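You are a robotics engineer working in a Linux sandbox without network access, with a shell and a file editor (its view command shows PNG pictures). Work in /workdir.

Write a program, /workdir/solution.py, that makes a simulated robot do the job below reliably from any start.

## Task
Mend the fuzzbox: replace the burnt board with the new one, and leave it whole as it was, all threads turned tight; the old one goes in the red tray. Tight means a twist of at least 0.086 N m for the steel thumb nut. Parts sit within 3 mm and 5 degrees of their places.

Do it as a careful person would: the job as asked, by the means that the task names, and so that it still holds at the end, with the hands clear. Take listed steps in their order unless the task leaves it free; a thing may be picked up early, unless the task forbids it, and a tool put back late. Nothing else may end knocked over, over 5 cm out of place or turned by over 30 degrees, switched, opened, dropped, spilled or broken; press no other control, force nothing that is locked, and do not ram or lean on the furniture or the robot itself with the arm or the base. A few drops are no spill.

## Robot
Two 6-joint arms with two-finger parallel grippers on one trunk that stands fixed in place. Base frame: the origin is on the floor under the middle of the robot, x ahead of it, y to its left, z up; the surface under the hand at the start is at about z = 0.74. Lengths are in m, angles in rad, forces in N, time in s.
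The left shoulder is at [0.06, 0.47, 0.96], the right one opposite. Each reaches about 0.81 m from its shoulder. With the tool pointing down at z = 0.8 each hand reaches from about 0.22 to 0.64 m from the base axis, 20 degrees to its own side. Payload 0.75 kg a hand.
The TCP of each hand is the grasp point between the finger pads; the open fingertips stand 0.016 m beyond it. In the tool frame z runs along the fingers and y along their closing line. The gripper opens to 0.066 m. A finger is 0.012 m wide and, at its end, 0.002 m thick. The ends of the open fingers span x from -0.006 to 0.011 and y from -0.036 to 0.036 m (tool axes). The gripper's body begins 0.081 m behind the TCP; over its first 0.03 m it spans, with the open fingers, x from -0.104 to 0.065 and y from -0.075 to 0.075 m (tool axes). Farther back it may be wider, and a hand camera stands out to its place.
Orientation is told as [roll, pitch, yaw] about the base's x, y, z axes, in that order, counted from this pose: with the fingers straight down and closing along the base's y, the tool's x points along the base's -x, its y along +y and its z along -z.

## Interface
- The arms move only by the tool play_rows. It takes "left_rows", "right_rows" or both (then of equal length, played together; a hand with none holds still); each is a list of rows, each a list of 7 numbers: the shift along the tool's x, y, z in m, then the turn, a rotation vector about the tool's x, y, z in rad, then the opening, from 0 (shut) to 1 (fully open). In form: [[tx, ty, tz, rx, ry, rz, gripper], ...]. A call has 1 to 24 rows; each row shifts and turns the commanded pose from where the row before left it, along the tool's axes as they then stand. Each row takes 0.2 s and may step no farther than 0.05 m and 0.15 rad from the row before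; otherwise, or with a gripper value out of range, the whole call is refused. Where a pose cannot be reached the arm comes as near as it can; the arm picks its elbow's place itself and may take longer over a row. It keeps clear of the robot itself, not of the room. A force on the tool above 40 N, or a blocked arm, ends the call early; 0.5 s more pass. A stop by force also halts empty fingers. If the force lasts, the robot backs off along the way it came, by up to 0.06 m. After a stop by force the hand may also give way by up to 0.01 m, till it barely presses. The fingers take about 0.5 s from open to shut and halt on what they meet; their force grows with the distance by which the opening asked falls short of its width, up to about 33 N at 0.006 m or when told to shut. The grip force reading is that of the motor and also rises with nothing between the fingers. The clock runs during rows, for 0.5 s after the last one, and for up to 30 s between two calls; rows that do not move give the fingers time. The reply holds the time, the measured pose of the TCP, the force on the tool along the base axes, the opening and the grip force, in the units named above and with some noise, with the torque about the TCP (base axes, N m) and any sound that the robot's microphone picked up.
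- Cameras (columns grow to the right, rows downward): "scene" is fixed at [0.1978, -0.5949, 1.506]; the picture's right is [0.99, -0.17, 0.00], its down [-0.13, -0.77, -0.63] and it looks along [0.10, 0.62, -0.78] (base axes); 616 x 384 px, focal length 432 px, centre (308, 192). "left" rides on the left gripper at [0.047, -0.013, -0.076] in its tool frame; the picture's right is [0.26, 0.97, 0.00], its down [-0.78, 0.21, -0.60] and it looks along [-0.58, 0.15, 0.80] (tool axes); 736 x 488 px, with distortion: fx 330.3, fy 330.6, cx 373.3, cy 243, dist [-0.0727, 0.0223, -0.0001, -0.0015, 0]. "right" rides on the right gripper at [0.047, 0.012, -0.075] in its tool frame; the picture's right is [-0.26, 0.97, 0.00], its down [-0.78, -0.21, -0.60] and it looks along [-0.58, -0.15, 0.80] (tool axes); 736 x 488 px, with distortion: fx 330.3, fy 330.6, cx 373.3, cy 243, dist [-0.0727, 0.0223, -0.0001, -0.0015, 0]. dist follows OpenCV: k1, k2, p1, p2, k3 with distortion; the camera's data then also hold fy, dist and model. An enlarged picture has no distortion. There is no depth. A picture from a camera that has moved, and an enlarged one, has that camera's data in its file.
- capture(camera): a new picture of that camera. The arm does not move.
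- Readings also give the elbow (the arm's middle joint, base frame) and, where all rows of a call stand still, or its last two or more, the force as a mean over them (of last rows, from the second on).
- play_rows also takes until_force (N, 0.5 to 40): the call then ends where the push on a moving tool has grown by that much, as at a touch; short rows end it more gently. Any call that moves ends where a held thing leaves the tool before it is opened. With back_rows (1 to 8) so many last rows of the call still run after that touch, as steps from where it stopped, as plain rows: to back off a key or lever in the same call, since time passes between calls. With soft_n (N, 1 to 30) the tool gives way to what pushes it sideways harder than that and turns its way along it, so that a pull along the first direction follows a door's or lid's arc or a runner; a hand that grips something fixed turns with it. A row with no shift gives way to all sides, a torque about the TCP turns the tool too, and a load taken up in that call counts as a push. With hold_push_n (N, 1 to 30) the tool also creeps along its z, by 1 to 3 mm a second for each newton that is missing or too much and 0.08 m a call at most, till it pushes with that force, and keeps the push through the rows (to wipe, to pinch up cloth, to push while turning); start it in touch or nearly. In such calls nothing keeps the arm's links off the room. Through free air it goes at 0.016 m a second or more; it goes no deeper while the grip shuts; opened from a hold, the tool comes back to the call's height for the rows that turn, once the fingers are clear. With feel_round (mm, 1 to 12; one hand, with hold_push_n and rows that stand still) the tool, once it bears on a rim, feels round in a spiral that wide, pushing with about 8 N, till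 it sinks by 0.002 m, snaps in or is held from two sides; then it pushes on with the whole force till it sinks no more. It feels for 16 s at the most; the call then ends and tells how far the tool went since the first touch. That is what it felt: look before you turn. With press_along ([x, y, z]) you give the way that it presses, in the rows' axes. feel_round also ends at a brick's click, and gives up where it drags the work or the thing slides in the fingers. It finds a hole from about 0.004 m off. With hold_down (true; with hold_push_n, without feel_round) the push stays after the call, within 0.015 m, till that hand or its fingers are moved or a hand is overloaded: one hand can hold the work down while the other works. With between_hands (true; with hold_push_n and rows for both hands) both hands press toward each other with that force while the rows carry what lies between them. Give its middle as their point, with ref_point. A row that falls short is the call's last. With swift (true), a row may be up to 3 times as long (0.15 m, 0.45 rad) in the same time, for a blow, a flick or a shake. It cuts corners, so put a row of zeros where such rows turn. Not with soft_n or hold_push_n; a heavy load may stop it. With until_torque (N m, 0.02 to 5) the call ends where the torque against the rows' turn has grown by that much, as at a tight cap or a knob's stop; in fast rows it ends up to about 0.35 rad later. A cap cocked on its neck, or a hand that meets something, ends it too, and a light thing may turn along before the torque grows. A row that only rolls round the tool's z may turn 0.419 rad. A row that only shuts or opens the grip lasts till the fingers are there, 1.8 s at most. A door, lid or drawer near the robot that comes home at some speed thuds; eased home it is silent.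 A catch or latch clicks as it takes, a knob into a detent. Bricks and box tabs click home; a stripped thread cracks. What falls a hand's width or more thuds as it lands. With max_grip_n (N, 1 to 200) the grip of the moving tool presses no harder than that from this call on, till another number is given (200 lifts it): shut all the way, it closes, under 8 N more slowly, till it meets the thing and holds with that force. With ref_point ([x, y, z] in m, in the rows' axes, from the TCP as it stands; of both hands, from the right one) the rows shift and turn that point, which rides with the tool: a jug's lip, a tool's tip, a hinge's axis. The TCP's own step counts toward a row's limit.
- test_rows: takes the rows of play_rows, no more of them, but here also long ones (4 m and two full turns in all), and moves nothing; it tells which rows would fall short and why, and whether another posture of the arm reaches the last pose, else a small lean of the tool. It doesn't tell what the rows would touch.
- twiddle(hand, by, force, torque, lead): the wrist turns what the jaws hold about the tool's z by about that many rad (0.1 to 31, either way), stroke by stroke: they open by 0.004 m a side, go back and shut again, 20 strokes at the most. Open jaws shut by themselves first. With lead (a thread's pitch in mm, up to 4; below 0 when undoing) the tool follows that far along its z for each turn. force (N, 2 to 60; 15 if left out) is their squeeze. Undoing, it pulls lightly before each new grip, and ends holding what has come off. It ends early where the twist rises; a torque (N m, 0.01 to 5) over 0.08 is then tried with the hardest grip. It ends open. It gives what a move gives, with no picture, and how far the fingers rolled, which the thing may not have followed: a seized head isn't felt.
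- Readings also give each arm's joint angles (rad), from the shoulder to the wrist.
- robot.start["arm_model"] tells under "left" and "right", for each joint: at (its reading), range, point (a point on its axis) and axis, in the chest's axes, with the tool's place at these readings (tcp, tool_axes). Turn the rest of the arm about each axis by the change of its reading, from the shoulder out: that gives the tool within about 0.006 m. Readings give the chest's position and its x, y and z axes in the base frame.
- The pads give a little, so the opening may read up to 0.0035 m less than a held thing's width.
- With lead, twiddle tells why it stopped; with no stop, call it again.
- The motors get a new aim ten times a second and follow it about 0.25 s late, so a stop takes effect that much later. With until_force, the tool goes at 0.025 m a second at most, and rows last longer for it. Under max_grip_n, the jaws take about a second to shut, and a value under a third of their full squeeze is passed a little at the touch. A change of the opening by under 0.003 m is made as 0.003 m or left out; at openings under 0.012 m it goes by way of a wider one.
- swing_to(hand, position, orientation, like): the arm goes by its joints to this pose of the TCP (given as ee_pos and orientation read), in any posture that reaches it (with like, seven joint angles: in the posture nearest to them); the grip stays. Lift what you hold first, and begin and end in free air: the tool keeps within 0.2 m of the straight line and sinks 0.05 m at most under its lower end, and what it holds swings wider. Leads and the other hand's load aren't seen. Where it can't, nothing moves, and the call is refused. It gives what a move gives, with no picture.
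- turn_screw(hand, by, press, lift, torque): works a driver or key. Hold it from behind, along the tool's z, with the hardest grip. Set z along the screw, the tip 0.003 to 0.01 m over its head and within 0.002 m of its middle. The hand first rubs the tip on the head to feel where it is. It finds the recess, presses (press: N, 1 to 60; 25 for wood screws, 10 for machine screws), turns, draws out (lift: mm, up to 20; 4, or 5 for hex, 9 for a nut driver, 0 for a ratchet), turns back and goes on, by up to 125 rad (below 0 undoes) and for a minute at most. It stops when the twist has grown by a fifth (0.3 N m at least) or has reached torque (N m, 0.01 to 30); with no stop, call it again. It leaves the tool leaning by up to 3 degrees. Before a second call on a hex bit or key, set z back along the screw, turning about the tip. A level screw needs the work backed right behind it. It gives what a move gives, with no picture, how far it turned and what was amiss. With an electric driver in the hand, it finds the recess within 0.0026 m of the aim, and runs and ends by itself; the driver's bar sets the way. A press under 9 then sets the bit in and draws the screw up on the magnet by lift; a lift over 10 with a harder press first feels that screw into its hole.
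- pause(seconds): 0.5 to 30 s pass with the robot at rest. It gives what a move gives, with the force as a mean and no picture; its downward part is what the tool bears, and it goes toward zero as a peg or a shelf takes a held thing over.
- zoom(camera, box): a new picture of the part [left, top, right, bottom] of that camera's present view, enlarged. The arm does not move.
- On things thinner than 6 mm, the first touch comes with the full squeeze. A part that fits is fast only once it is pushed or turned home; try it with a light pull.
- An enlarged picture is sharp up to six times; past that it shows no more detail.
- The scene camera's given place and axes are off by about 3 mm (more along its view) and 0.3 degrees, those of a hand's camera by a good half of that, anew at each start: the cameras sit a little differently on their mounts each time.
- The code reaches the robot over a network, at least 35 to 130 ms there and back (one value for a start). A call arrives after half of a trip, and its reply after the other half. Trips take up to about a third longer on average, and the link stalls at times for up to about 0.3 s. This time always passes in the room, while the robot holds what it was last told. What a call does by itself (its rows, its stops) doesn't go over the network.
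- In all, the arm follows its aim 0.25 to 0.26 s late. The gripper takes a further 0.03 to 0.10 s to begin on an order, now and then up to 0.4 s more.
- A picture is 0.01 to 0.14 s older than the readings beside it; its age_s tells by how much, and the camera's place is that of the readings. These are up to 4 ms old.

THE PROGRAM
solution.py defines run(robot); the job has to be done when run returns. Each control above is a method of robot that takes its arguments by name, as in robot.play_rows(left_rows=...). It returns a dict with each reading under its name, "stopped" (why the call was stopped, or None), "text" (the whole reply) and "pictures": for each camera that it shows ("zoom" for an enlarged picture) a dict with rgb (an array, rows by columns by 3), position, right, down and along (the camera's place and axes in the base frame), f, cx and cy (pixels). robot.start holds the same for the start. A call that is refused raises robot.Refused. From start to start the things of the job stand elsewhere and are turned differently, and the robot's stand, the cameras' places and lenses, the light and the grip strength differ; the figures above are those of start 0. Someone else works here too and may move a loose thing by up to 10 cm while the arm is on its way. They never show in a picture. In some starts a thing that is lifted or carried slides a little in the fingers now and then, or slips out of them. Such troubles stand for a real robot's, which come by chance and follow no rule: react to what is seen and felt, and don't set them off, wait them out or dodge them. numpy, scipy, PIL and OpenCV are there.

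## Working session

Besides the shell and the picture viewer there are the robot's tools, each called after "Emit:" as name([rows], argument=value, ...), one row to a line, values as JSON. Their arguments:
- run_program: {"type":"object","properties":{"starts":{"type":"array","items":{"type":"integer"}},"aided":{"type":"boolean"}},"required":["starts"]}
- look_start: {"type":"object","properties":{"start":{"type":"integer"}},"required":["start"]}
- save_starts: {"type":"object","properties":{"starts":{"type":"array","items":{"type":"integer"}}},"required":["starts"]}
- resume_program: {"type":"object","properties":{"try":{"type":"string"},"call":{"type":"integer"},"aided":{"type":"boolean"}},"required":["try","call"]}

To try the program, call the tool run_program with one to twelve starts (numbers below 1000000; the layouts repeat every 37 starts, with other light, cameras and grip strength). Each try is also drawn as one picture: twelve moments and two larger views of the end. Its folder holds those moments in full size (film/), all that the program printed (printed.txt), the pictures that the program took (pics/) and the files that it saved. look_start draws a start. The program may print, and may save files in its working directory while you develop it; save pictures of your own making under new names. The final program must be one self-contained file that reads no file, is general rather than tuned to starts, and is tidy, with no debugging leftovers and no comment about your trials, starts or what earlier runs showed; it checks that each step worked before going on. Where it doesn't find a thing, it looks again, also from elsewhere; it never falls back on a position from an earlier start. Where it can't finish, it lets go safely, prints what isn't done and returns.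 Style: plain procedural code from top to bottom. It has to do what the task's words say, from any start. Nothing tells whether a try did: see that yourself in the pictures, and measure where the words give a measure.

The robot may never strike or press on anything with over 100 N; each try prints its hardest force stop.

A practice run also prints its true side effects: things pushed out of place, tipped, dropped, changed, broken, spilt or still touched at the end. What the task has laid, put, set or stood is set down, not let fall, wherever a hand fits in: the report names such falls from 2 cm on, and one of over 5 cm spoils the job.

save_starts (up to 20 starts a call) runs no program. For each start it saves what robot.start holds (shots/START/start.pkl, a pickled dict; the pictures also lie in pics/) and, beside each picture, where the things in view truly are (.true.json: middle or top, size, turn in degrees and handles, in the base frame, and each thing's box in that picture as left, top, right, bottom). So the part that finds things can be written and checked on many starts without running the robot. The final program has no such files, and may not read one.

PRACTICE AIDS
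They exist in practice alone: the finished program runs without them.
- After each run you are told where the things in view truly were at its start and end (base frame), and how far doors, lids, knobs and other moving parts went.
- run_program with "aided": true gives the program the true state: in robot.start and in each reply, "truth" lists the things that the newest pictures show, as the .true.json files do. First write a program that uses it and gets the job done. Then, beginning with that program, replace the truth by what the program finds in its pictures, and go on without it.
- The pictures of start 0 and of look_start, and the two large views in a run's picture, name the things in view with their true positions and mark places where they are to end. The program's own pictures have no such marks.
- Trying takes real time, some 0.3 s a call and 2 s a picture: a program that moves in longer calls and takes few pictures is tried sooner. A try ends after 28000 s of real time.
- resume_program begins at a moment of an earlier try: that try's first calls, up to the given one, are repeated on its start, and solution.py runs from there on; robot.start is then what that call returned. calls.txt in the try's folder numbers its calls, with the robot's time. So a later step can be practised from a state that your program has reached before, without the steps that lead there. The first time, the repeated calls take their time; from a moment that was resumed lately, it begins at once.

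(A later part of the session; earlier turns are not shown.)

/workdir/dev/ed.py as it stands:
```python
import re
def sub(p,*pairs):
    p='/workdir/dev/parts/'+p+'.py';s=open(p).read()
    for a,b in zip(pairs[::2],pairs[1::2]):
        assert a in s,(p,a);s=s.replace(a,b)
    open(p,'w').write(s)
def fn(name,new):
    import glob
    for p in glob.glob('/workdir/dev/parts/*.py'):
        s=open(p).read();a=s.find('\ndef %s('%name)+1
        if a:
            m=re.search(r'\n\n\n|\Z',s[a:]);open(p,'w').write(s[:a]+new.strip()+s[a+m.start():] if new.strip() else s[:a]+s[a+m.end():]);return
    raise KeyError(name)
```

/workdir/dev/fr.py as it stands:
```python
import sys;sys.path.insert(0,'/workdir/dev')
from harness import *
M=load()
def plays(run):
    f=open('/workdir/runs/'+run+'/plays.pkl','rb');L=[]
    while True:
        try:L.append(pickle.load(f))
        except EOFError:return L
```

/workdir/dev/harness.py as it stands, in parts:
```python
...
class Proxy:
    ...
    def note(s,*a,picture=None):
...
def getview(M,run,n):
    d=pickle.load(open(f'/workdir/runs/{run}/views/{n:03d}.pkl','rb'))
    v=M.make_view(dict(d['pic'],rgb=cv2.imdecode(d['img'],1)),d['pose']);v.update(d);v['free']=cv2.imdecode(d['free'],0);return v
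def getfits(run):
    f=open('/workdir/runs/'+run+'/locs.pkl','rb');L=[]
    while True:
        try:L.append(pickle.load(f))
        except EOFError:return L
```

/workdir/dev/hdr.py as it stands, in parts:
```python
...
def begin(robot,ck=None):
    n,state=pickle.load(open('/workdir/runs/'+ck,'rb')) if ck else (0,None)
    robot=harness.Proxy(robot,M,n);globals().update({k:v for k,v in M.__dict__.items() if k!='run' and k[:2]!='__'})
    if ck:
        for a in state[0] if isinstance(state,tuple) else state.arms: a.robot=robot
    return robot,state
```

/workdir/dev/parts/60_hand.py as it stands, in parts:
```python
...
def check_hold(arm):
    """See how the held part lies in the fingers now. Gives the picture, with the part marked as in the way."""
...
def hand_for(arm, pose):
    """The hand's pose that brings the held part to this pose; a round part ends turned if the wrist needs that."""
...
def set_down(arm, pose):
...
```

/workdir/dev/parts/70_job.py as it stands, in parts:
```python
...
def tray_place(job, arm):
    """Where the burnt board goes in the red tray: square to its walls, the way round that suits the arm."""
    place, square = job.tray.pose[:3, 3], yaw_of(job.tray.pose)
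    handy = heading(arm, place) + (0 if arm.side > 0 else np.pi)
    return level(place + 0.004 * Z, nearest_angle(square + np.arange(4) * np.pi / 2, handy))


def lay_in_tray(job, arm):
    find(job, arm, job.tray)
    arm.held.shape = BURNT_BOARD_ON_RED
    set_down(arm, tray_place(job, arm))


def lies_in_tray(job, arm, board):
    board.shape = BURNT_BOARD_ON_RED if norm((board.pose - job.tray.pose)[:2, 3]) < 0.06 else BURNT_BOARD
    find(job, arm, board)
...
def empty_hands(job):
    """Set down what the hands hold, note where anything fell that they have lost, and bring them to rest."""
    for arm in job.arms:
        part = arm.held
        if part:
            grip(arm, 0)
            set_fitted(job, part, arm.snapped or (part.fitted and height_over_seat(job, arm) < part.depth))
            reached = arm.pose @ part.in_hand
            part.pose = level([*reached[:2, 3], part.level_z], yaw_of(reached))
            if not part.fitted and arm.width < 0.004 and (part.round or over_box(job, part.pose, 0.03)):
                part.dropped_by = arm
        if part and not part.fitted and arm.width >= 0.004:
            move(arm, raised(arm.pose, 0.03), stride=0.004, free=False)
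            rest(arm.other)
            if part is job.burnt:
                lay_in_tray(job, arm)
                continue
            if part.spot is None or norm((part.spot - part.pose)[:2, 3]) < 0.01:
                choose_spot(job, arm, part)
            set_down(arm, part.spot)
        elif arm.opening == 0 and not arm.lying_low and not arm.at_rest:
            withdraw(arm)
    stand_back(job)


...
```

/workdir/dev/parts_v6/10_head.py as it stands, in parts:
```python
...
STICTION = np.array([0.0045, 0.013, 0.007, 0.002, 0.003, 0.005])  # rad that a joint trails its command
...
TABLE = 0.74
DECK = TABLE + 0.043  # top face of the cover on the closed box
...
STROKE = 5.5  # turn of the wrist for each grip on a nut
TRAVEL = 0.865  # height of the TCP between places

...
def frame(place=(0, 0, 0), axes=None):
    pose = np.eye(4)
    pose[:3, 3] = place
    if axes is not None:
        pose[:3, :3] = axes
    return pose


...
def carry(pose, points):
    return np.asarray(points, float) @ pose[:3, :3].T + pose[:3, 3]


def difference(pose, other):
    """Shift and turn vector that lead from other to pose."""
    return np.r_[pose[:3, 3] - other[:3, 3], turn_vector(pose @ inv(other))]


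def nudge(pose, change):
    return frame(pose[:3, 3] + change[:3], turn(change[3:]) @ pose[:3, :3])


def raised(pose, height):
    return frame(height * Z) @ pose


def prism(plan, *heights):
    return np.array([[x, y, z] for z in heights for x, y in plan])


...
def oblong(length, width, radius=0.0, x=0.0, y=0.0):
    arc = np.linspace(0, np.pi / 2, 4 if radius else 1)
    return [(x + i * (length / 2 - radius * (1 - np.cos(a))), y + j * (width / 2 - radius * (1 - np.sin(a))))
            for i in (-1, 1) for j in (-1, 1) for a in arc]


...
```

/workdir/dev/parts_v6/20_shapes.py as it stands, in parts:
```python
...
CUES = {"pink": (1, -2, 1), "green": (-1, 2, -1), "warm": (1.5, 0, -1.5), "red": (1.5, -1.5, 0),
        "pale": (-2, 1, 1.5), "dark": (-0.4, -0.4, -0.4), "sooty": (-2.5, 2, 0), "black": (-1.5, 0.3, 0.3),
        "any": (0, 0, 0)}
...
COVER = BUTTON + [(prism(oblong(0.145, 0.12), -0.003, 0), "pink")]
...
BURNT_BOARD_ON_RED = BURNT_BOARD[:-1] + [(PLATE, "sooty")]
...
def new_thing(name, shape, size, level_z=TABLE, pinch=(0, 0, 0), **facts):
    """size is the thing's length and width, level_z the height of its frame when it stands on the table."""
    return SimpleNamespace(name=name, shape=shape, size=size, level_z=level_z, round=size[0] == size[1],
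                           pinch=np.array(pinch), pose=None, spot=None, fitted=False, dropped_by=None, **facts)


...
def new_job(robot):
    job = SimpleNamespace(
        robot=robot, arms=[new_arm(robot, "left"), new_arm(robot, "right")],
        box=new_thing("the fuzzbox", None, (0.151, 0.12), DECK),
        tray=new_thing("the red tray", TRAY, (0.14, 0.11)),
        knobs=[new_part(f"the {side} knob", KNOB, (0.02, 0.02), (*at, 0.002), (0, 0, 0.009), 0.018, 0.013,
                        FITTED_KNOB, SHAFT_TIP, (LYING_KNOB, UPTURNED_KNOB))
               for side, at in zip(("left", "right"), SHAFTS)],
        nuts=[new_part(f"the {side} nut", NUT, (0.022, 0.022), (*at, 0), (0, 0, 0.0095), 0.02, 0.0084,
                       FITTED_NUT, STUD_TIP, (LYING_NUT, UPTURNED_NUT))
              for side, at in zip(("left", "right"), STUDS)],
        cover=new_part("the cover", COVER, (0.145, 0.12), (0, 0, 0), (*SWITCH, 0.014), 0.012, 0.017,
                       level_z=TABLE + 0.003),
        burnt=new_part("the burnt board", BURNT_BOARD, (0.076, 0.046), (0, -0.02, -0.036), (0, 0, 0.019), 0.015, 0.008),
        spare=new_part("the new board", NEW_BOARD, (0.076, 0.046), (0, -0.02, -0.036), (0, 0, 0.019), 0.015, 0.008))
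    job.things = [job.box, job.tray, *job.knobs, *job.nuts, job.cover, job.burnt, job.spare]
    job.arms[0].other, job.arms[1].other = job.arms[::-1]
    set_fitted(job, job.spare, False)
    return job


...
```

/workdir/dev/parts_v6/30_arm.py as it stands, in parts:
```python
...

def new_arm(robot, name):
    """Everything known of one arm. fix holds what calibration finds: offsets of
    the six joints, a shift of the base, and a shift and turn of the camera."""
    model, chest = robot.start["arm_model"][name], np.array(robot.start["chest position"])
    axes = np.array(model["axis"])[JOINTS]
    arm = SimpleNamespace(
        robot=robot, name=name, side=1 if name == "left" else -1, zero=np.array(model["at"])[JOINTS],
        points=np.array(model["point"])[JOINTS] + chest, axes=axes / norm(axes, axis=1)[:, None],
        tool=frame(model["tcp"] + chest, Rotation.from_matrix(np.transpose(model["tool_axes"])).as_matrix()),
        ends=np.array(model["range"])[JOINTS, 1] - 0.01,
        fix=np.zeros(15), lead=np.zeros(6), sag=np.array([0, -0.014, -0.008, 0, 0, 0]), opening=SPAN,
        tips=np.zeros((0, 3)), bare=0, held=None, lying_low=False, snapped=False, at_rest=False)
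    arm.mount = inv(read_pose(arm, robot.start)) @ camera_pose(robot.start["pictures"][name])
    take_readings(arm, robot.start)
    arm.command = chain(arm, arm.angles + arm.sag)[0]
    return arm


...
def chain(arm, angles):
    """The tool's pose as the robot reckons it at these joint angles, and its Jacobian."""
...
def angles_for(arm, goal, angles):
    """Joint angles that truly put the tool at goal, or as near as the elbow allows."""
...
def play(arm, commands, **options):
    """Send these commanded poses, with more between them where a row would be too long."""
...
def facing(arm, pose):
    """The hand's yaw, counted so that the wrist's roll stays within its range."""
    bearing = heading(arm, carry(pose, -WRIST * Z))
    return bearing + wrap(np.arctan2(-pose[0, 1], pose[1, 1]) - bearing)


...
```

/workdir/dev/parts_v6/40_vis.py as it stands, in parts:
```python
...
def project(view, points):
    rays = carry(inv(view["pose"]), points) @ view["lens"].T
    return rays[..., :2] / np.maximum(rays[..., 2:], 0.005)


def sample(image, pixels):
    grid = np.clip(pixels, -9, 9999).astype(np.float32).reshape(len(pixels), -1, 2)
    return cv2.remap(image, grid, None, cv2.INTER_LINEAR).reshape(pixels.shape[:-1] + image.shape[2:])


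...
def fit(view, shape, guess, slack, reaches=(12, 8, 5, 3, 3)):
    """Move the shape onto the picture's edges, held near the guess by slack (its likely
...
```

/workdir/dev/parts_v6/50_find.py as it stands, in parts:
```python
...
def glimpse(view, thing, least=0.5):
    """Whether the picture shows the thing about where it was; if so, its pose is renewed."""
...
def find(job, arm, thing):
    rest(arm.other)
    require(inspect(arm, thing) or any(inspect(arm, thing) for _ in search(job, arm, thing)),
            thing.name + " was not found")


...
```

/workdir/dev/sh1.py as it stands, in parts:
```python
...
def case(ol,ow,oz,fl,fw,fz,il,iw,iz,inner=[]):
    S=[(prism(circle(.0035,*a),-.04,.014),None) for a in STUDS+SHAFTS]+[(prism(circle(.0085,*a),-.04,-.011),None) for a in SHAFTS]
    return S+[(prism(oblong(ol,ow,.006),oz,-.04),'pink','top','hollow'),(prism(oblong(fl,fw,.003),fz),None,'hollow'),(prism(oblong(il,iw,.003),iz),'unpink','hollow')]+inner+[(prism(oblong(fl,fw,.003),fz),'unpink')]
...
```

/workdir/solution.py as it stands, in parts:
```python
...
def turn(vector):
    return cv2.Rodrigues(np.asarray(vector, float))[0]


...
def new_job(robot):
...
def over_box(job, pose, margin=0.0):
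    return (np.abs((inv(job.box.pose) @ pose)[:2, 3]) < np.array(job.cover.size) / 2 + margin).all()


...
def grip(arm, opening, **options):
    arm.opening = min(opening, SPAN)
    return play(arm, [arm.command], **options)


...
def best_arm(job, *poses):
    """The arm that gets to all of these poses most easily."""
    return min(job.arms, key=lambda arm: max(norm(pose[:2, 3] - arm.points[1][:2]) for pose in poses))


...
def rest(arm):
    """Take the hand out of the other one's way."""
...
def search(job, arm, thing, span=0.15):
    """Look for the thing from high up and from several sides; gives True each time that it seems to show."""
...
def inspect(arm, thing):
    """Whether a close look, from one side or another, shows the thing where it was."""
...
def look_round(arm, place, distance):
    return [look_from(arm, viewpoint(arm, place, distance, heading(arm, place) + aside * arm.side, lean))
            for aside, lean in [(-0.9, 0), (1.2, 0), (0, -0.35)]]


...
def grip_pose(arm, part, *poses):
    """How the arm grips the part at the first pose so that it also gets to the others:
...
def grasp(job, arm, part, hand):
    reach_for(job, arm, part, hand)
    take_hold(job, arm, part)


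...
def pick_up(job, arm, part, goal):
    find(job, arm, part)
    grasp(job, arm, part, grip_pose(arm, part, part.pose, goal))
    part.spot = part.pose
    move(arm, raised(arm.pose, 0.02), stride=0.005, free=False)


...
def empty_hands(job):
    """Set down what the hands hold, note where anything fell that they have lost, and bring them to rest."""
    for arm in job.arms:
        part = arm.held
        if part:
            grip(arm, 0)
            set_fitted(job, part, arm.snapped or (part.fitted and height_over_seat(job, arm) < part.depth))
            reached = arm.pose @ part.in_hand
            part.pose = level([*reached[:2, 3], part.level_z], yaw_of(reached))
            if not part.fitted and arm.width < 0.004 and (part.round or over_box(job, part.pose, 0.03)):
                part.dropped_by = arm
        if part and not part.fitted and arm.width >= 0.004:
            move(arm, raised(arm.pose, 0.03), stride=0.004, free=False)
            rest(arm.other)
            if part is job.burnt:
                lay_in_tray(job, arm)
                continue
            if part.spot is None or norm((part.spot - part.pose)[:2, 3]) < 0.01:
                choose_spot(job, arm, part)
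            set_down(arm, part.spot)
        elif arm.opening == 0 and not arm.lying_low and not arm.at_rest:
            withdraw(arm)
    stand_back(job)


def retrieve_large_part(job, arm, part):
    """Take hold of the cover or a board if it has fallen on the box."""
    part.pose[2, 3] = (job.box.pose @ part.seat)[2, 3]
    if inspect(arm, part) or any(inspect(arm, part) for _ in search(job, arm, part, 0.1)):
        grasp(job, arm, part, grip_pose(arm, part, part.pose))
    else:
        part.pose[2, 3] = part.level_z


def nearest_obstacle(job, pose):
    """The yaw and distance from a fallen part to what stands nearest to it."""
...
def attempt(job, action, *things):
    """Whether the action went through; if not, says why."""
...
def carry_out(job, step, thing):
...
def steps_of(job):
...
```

View /workdir/runs/047_start114/film.png

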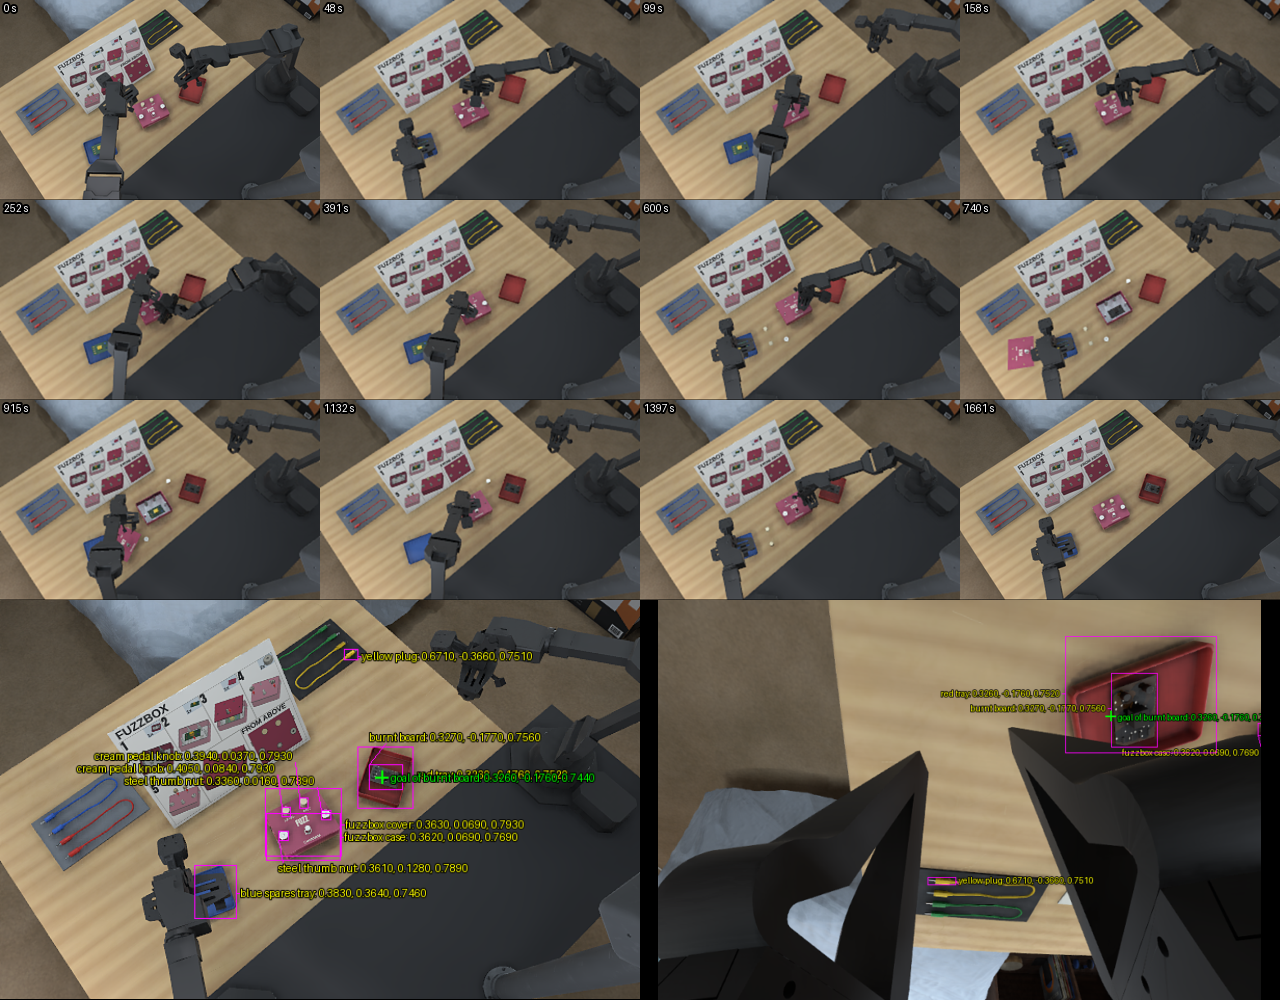

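```bash
cd /workdir/runs; for d in 038_start27 039_start24 040_start73; do echo "### $d"; n=$(grep -n "left the tool" $d/log.txt | head -1 | cut -d: -f1); sed -n "$((n-2)),$((n+40))p" $d/log.txt | grep -v "look . pause\|^  fit" | cut -c1-170 | head -20; done
```

```text
### 038_start27
416 596s reach_for l [365.8 -52.1 807.9] F [ 0 -2  2] Tz 0.04 w 27.0/0
417 598s grasp l [366.  -52.2 807.7] F [ 1 -2  5] Tz 0.0 w 12.1/33
418 601s lift_off l [366.  -50.9 830.8] F [0 1 0] Tz -0.03 w 0.0/25 stopped in row 14 (left hand): the held thing left the tool; the commanded pose is now the measured on
TROUBLE take_off_cover the left hand was stopped: stopped in row 14 (left hand): the held thing left the tool; the commanded pose is now the measured one
419 602s recover l [365.7 -52.  831. ] F [ 3 -4  0] Tz 0.0 w 0.0/26
420 603s let_go l [365.3 -52.5 831.2] F [ 0 -2  1] Tz 0.05 w 0.0/26
421 604s let_go l [365.8 -52.3 829.6] F [ 4 -6  0] Tz 0.02 w 14.0/0
422 606s withdraw l [365.1 -51.8 861.6] F [ 0  0 -5] Tz -0.06 w 14.0/0
423 607s rest l [364.  -50.7 881.7] F [ 1  0 -5] Tz -0.08 w 14.0/0
424 609s swing l swing_to [312.9 371.5 975.4] F [ 6 -3  0] Tz -0.09 w 14.0/0
425 610s swing r swing_to [ 306.  -381.5  967.9] F [-1  0 -2] Tz -0.03 w 33.3/0
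===== 7 take_out_board the burnt board
426 614s look_from r [374.3 -58.2 845.1] F [-1 -2  2] Tz -0.09 w 66.1/0
  see 428 glimpse fuzzbox sup 0.54 at [388.5 -49.4 787. ] d [-0.7  1.3  4.  -0.  -0.  -0.4]
  see 428 glimpse fuzzbox sup 0.54 at [388.5 -49.4 787. ] d [-0.7  1.3  4.  -0.  -0.  -0.4]
429 616s rest r [372.5 -58.7 878. ] F [ 1  0 -3] Tz 0.04 w 66.1/0
430 618s swing r swing_to [ 308.9 -379.   973.8] F [6 3 1] Tz -0.11 w 66.1/0
431 621s swing l swing_to [348.    1.9 888.9] F [-2  6  4] Tz -0.07 w 14.0/0
432 623s hold_box l [345.4  -1.9 840.4] F [-2  5  4] Tz -0.07 w 0.0/25
433 624s hold_box l [343.1  -2.5 819. ] F [-2  5  4] Tz -0.02 w 0.0/26
### 039_start24
free? 11.443708184292522 10.796304596335847
   truth steel thumb nut [0.295, -0.058, 0.746] 141.0 180
444 637s lift_off r [380.5 -29.6 829.1] F [1 3 0] Tz -0.01 w 0.0/26 stopped in row 7 (right hand): the held thing left the tool; the commanded pose is now the measured on
TROUBLE take_off_nut the right hand was stopped: stopped in row 7 (right hand): the held thing left the tool; the commanded pose is now the measured one
445 638s empty_hands r [380.5 -29.6 829.1] F [1 2 1] Tz -0.03 w 0.0/26
446 638s let_go r [380.5 -29.6 829. ] F [2 3 0] Tz 0.0 w 0.0/27
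447 639s let_go r [379.3 -29.7 829. ] F [-3 -5  0] Tz -0.07 w 13.9/0
448 641s withdraw r [377.9 -31.5 860.3] F [ 2  2 -5] Tz -0.01 w 13.9/0
449 642s swing l swing_to [295.4 388.1 970.6] F [ 0  0 -1] Tz -0.01 w 33.4/0
450 643s rest r [376.7 -32.9 881. ] F [ 1  1 -4] Tz -0.02 w 13.9/0
451 645s swing r swing_to [ 301.7 -373.4  975.4] F [6 4 2] Tz -0.08 w 13.9/0
452 649s look_from r [360.2 -42.7 854.7] F [ -8 -12   0] Tz -0.02 w 65.8/0
  see 454 glimpse right nut sup 0.09 at [387.1 -33.9 783.1] d [ 3.8 -0.7  0.1  0.   0.  -0. ]
  see 454 glimpse right nut sup 0.15 at [376.5 -38.3 782.9] d [-6.8 -5.  -0.1 -0.   0.  -0. ]
455 653s look_from r [340.8 -20.8 850.7] F [1 0 3] Tz 0.03 w 65.8/0
  see 457 glimpse right nut sup 0.07 at [383.5 -34.3 783. ] d [ 0.2 -1.   0.   0.   0.   0. ]
  see 457 glimpse right nut sup 0.15 at [374.3 -32.6 783. ] d [-9.   0.7 -0.  -0.  -0.   0. ]
458 657s look_from r [326.1 -58.9 998. ] F [ -8 -13  -4] Tz -0.11 w 65.8/0
  see 460 scan right nut sup 0.41 at [299.7 -62.5 782.8] d [-83.6 -29.2  -0.2  -0.   -0.    0. ]
461 660s look_from r [294.1  -7.5 982.2] F [ -5 -12  -3] Tz 0.1 w 65.8/0
### 040_start73
  see 525 glimpse red tray sup 0.73 at [ 425.9 -168.5  739. ] d [ 1.3 -1.4 -0.1 -0.  -0.  -0.2]
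   truth burnt board [0.438, -0.134, 0.756] -115.0 0
526 771s set_down r [ 438.9 -161.4  868.2] F [-1  1 -1] Tz -0.09 w 0.0/26 stopped in row 13 (right hand): the held thing left the tool; the commanded pose is now the meas
TROUBLE put_in_tray the right hand was stopped: stopped in row 13 (right hand): the held thing left the tool; the commanded pose is now the measured one
527 772s let_go l [304.7 383.5 968.1] F [-1  0  0] Tz 0.01 w 0.0/26
528 772s let_go l [304.7 383.5 968.1] F [-1  2 -1] Tz 0.04 w 14.1/0
529 774s withdraw l [ 304.4  384.1 1003.9] F [ 1  0 -4] Tz -0.02 w 14.1/0
530 775s empty_hands r [ 439.  -161.5  868.2] F [-1  1  0] Tz -0.04 w 0.0/26
531 776s let_go r [ 439.  -161.5  868.3] F [0 1 0] Tz -0.07 w 0.0/26
532 776s let_go r [ 439.4 -162.   868.2] F [-1  0  0] Tz 0.08 w 14.1/0
533 778s withdraw r [ 438.3 -163.1  901.1] F [-1  0 -5] Tz 0.05 w 14.1/0
534 779s swing l swing_to [306.7 383.  974.4] F [0 0 3] Tz 0.0 w 14.1/0
535 781s swing r swing_to [ 317.  -371.3  976.6] F [6 3 1] Tz 0.09 w 14.1/0
536 784s look_from r [ 414.9 -164.5  838.6] F [1 2 3] Tz -0.06 w 65.9/0
  see 538 glimpse burnt board sup 0.08 at [ 429.6 -165.7  740. ] d [ 0.9 -0.4 -0.   0.   0.  -2.8]
  see 538 glimpse burnt board sup 0.52 at [ 426.3 -144.2  743.2] d [-2.4 21.1  3.2 -0.  -0.  -4.2]
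539 786s look_from r [ 409.9 -168.4  836.8] F [10  8 -3] Tz -0.11 w 65.9/0
  see 541 glimpse red tray sup 0.70 at [ 423.5 -167.1  740.2] d [-2.3  0.8  0.6 -0.1 -0.2  0.5]
  see 541 glimpse red tray sup 0.72 at [ 423.4 -167.1  740.2] d [-2.3  0.8  0.6 -0.1 -0.2  0.5]
===== 9 plug_in the new board
```

```bash
cd /workdir/dev; cp -r parts parts_v7; sed -i 's/dropped_by/lost_by/g' parts/*.py; PYTHONPATH=. python3 - <<'E'
from ed import *
fn('move','''
def line(arm, pose, goal, stride, easing=False):
    """Poses along the straight way to the goal, turning the way round that the wrist can follow."""
    spin = (facing(arm, goal) - facing(arm, pose)) * np.r_[0, 0, 0, Z]
    way = difference(nudge(goal, -spin), pose)
    count = int(max(norm(way[:3]) / stride, norm((way + spin)[3:]) / 0.12)) + 1
    shares = list(np.arange(1, count + 1) / count)
    if easing and norm(way[:3]) > 0.008 * count:
        shares[-1:] = [1 - 0.4 / count, 1 - 0.12 / count, 1]
    return [nudge(nudge(pose, way * share), spin * share) for share in shares]


def move(arm, *goals, stride=0.03, free=True, **options):
    """Go through the goals in straight lines. Each joint's command runs ahead by its
    friction; in free air, what is missed at the end corrects the following moves."""
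    angles, commands = arm.angles, []
    for start, goal in zip((arm.pose, *goals), goals):
        for pose in line(arm, start, goal, stride, goal is goals[-1]):
            following = angles_for(arm, pose, angles)
            arm.lead = np.clip(arm.lead + 2.5 * (following - angles), -STICTION, STICTION)
            angles = following
            commands.append(chain(arm, angles + arm.lead + arm.sag)[0])
    reply = play(arm, commands, **options)
    if free and np.abs(angles - arm.angles).max() < 0.04:
        arm.sag = arm.sag + 0.5 * (angles - arm.angles)
    return reply
''')
fn('travel','''
def skimming(arm, hand):
    """This pose of the hand at the height at which its load just clears the box, or the things beside it."""
    part, box = arm.held, arm.box
    underside = carry(hand @ part.in_hand, prism(oblong(*part.size), TABLE - part.level_z))
    outside = np.abs(carry(inv(box.pose), underside.mean(0))[:2]) - np.array(box.size) / 2
    gap = norm(np.maximum(outside, 0)) - norm(part.size) / 2
    return raised(hand, np.interp(gap, [0.02, 0.06], [DECK + 0.033, TABLE + 0.04]) - underside[:, 2].min())


def route_for_load(arm, goal):
    """A load stays low, so that it could not fall far, and near the robot, to pass in front of the leaflet."""
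    corners = [arm.pose, goal]
    near, far = sorted(corners, key=lambda pose: pose[0, 3])
    surplus = far[0, 3] - max(near[0, 3], 0.38)
    if surplus > 0.02 and abs(far[1, 3] - near[1, 3]) > 0.1:
        corners.insert(1, frame(-surplus * X) @ far)
    poses = [pose for start, end in zip(corners, corners[1:]) for pose in line(arm, start, end, 0.015)]
    return [skimming(arm, pose) for pose in [arm.pose] + poses]


def travel(arm, goal):
    """Go to the goal over the top of the work."""
    if norm(difference(goal, arm.pose) * [1, 1, 0, 0.1, 0.1, 0.1]) < 0.015:
        move(arm, goal)
    elif arm.held:
        move(arm, *route_for_load(arm, goal), goal, stride=0.016)
    else:
        move(arm, *[raised(pose, max(0.0, TRAVEL - pose[2, 3])) for pose in (arm.pose, goal)], goal)
''')
sub('10_head','# height of the TCP between places','# height of an empty hand between places')
sub('20_shapes','''    job = SimpleNamespace(
        robot=robot, arms=[new_arm(robot, "left"), new_arm(robot, "right")],
        box=new_thing("the fuzzbox", None, (0.151, 0.12), DECK),
''','''    box = new_thing("the fuzzbox", None, (0.151, 0.12), DECK)
    job = SimpleNamespace(
        robot=robot, box=box, arms=[new_arm(robot, "left", box), new_arm(robot, "right", box)],
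''')
sub('30_arm','def new_arm(robot, name):','def new_arm(robot, name, box):','robot=robot, name=name, side','robot=robot, box=box, name=name, side')
fn('locate','''
def pink_all_over(view, pose):
    """Whether what fills the cover's outline at this pose is the cover, and not the inside of the open case."""
    pixels = project(view, carry(pose, prism(product(np.linspace(-0.05, 0.05, 9), repeat=2), 0)))
    pink = np.log(sample(view["rgb"], pixels) + 12) @ CUES["pink"] > 0.45
    seen = sample(view["free"], pixels)
    return np.sum(pink * seen) > 0.65 * seen.sum()


def locate(view, shape, guesses, slack):
    fits = [fit(view, shape, guess, slack) for guess in guesses]
    if shape is COVER:
        fits = [(pose, support * pink_all_over(view, pose)) for pose, support in fits]
    return max(fits, key=lambda found: found[1], default=(None, 0.0))
''')
fn('lay_in_tray','''
def lay_in_tray(job, arm):
    arm.held.shape = BURNT_BOARD_ON_RED
    travel(arm, raised(hand_for(arm, tray_place(job, arm)), 0.04))
    if not glimpse(check_hold(arm), job.tray):
        find(job, arm, job.tray)
    set_down(arm, tray_place(job, arm))
''')
E
grep -n "new_arm" *.py | head; cat > pk.py <<'E'
from fr import *
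import glob
# share of pink in true sightings of the cover and of the open case
for kind in ('cover','case'):
  out=[]
  for d in sorted(glob.glob('/workdir/runs/03[689]*'))+sorted(glob.glob('/workdir/runs/040*')):
    run=os.path.basename(d)
    try:F=getfits(run)
    except Exception: continue
    L=[]
    for m,who,name,shape,g,p,s in F:
        if who!='glimpse' or s<0.6: continue
        if (kind=='cover' and name=='the cover') or (kind=='case' and name=='the fuzzbox' and len(shape)==len(M.CASE) and shape[-1][1]=='green'):
            v=getview(M,run,m);px=M.project(v,M.carry(p,M.prism(list(M.product(np.linspace(-0.05,0.05,9),repeat=2)),0)))
            c=(np.log(M.sample(v['rgb'],px)+12)@M.CUES['pink'])[M.sample(v['free'],px)>0]
            L.append([(c>t).mean() for t in(0.3,0.45,0.6)])
    if L: out.append((np.min if kind=='cover' else np.max)(L,0))
  out=np.array(out);print(kind,len(out));print(np.sort(out,0)[:6].round(2).T if kind=='cover' else np.sort(out,0)[-6:].round(2).T)
E
python3 pk.py
```

```text
final_047.py:187:        robot=robot, arms=[new_arm(robot, "left"), new_arm(robot, "right")],
final_047.py:225:def new_arm(robot, name):
cover 42
[[0.87 0.87 0.87 0.88 0.88 0.89]
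 [0.84 0.85 0.85 0.86 0.86 0.86]
 [0.81 0.82 0.83 0.84 0.84 0.85]]
case 44
[[0.78 0.79 0.79 0.79 0.79 0.8 ]
 [0.73 0.73 0.75 0.75 0.77 0.77]
 [0.65 0.67 0.67 0.68 0.7  0.73]]
```

```bash
cd /workdir/dev; sed -i "s/            c=(np.log/            if 'watch_box' in v['who']: continue\n            c=(np.log/; s/for t in(0.3,0.45,0.6)/for t in(0.45,0.6,0.75,0.9)/" pk.py; python3 pk.py
```

```text
cover 42
[[0.84 0.85 0.85 0.86 0.86 0.86]
 [0.81 0.82 0.83 0.84 0.84 0.85]
 [0.03 0.28 0.36 0.37 0.47 0.57]
 [0.   0.   0.   0.   0.   0.  ]]
case 44
[[0.43 0.44 0.44 0.44 0.45 0.52]
 [0.35 0.36 0.36 0.36 0.37 0.42]
 [0.24 0.25 0.26 0.26 0.26 0.28]
 [0.17 0.17 0.17 0.17 0.21 0.21]]
```

```bash
cd /workdir/dev; PYTHONPATH=. python3 - <<'E'
from ed import *
fn('find','''
def seek(job, arm, thing):
    rest(arm.other)
    return inspect(arm, thing) or any(inspect(arm, thing) for _ in search(job, arm, thing))


def find(job, arm, thing):
    if not seek(job, arm, thing):
        if thing.pinch.any():  # a part may have been knocked over, or pushed onto something
            thing.lost_by = arm
        raise RuntimeError(thing.name + " was not found")
''')
fn('retrieve_large_part','''
def retrieve_large_part(job, arm, part):
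    """Take hold of the cover or a board where it has fallen: on the box, on other parts or on the table."""
    heights = [(job.box.pose @ part.seat)[2, 3]] * over_box(job, part.pose, 0.03).item() + [part.level_z + 0.008]
    for height in heights:
        part.pose[2, 3] = height
        if seek(job, arm, part):
            return grasp(job, arm, part, grip_pose(arm, part, part.pose))
    raise RuntimeError(part.name + " was not found")
''')
sub('70_job','''if not part.fitted and arm.width < 0.004 and (part.round or over_box(job, part.pose, 0.03)):''','''if not part.fitted and arm.width < 0.004:''')
E
cat > xbig.py <<'E'
def run(robot):
    import traceback,os,pickle
    robot,_=begin(robot)
    start=int(os.getcwd().split('start')[-1]);rng=np.random.default_rng(start)
    try:
        job=new_job(robot);S=steps_of(job)
        def do(*ks):
            for k in ks:
                note('=====',k,S[k][0].__name__,S[k][1].name);assert carry_out(job,*S[k][:2])
        def drops(part,count,key):
            for c in range(count):
                note('=====',20+c,'drop',part.name)
                seat=job.box.pose@part.seat;arm=best_arm(job,part.pose,seat)
                if not attempt(job,lambda j:pick_up(job,arm,part,seat)):
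                    attempt(job,recover);continue
                b=raised(hand_for(arm,seat),0.05-part.seat[2,3]);route=route_for_load(arm,b)+[b]
                k=min(len(route)-1,int(rng.uniform(0.3,1.05)*len(route)))
                move(arm,*route[:k],route[k]@frame(axes=turn(rng.uniform(-0.05,0.05)*X+rng.uniform(-0.05,0.05)*Y)),stride=0.016)
                at=arm.pose@part.in_hand
                grip(arm,arm.width+0.004);grip(arm,0);n0=robot.n
                empty_hands(job)
                views=look_round(arm,np.r_[at[:2,3],TABLE+0.02],0.18)
                T=sum([v['truth'] or [] for v in views[::-1]],[]);t=[t for t in T if key in t['name'] and 'centre' in t]
                note('DROP',part.name,'from',(inv(job.box.pose)@at)[:3,3].round(3),'to',*([carry(inv(job.box.pose),t[0]['centre']).round(3),t[0]['centre'],'tilt',t[0]['tilt']] if t else ['?']),'views',[v['n'] for v in views])
                pickle.dump(dict(n=[v['n'] for v in views],part=part.name,at=at,box=job.box.pose,truth=T,t=t[0] if t else None,poses={o.name:(o.fitted,o.pose) for o in job.things}),open('big.pkl','ab'))
                ok=any(attempt(job,recover) for _ in range(2))
                note('RESULT',part.name,ok,n0,robot.n)
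                if not ok:
                    part.lost_by=None;attempt(job,empty_hands);return False
            return True
        do(0,1,2,3,4,5,6,7,8)
        drops(job.burnt,3,'burnt');drops(job.spare,3,'new board');drops(job.cover,4,'cover')
        attempt(job,finish)
    except Exception: note(traceback.format_exc());print('CRASH')
E
cat hdr.py; cat hdr.py xbig.py > ../solution.py
```

```text
import sys; sys.path.insert(0,'/workdir/dev')
import harness,pickle,numpy as np
M=harness.load()
def begin(robot,ck=None):
    n,state=pickle.load(open('/workdir/runs/'+ck,'rb')) if ck else (0,None)
    robot=harness.Proxy(robot,M,n);globals().update({k:v for k,v in M.__dict__.items() if k!='run' and k[:2]!='__'})
    if ck:
        for a in state[0] if isinstance(state,tuple) else state.arms: a.robot=robot
    return robot,state
```

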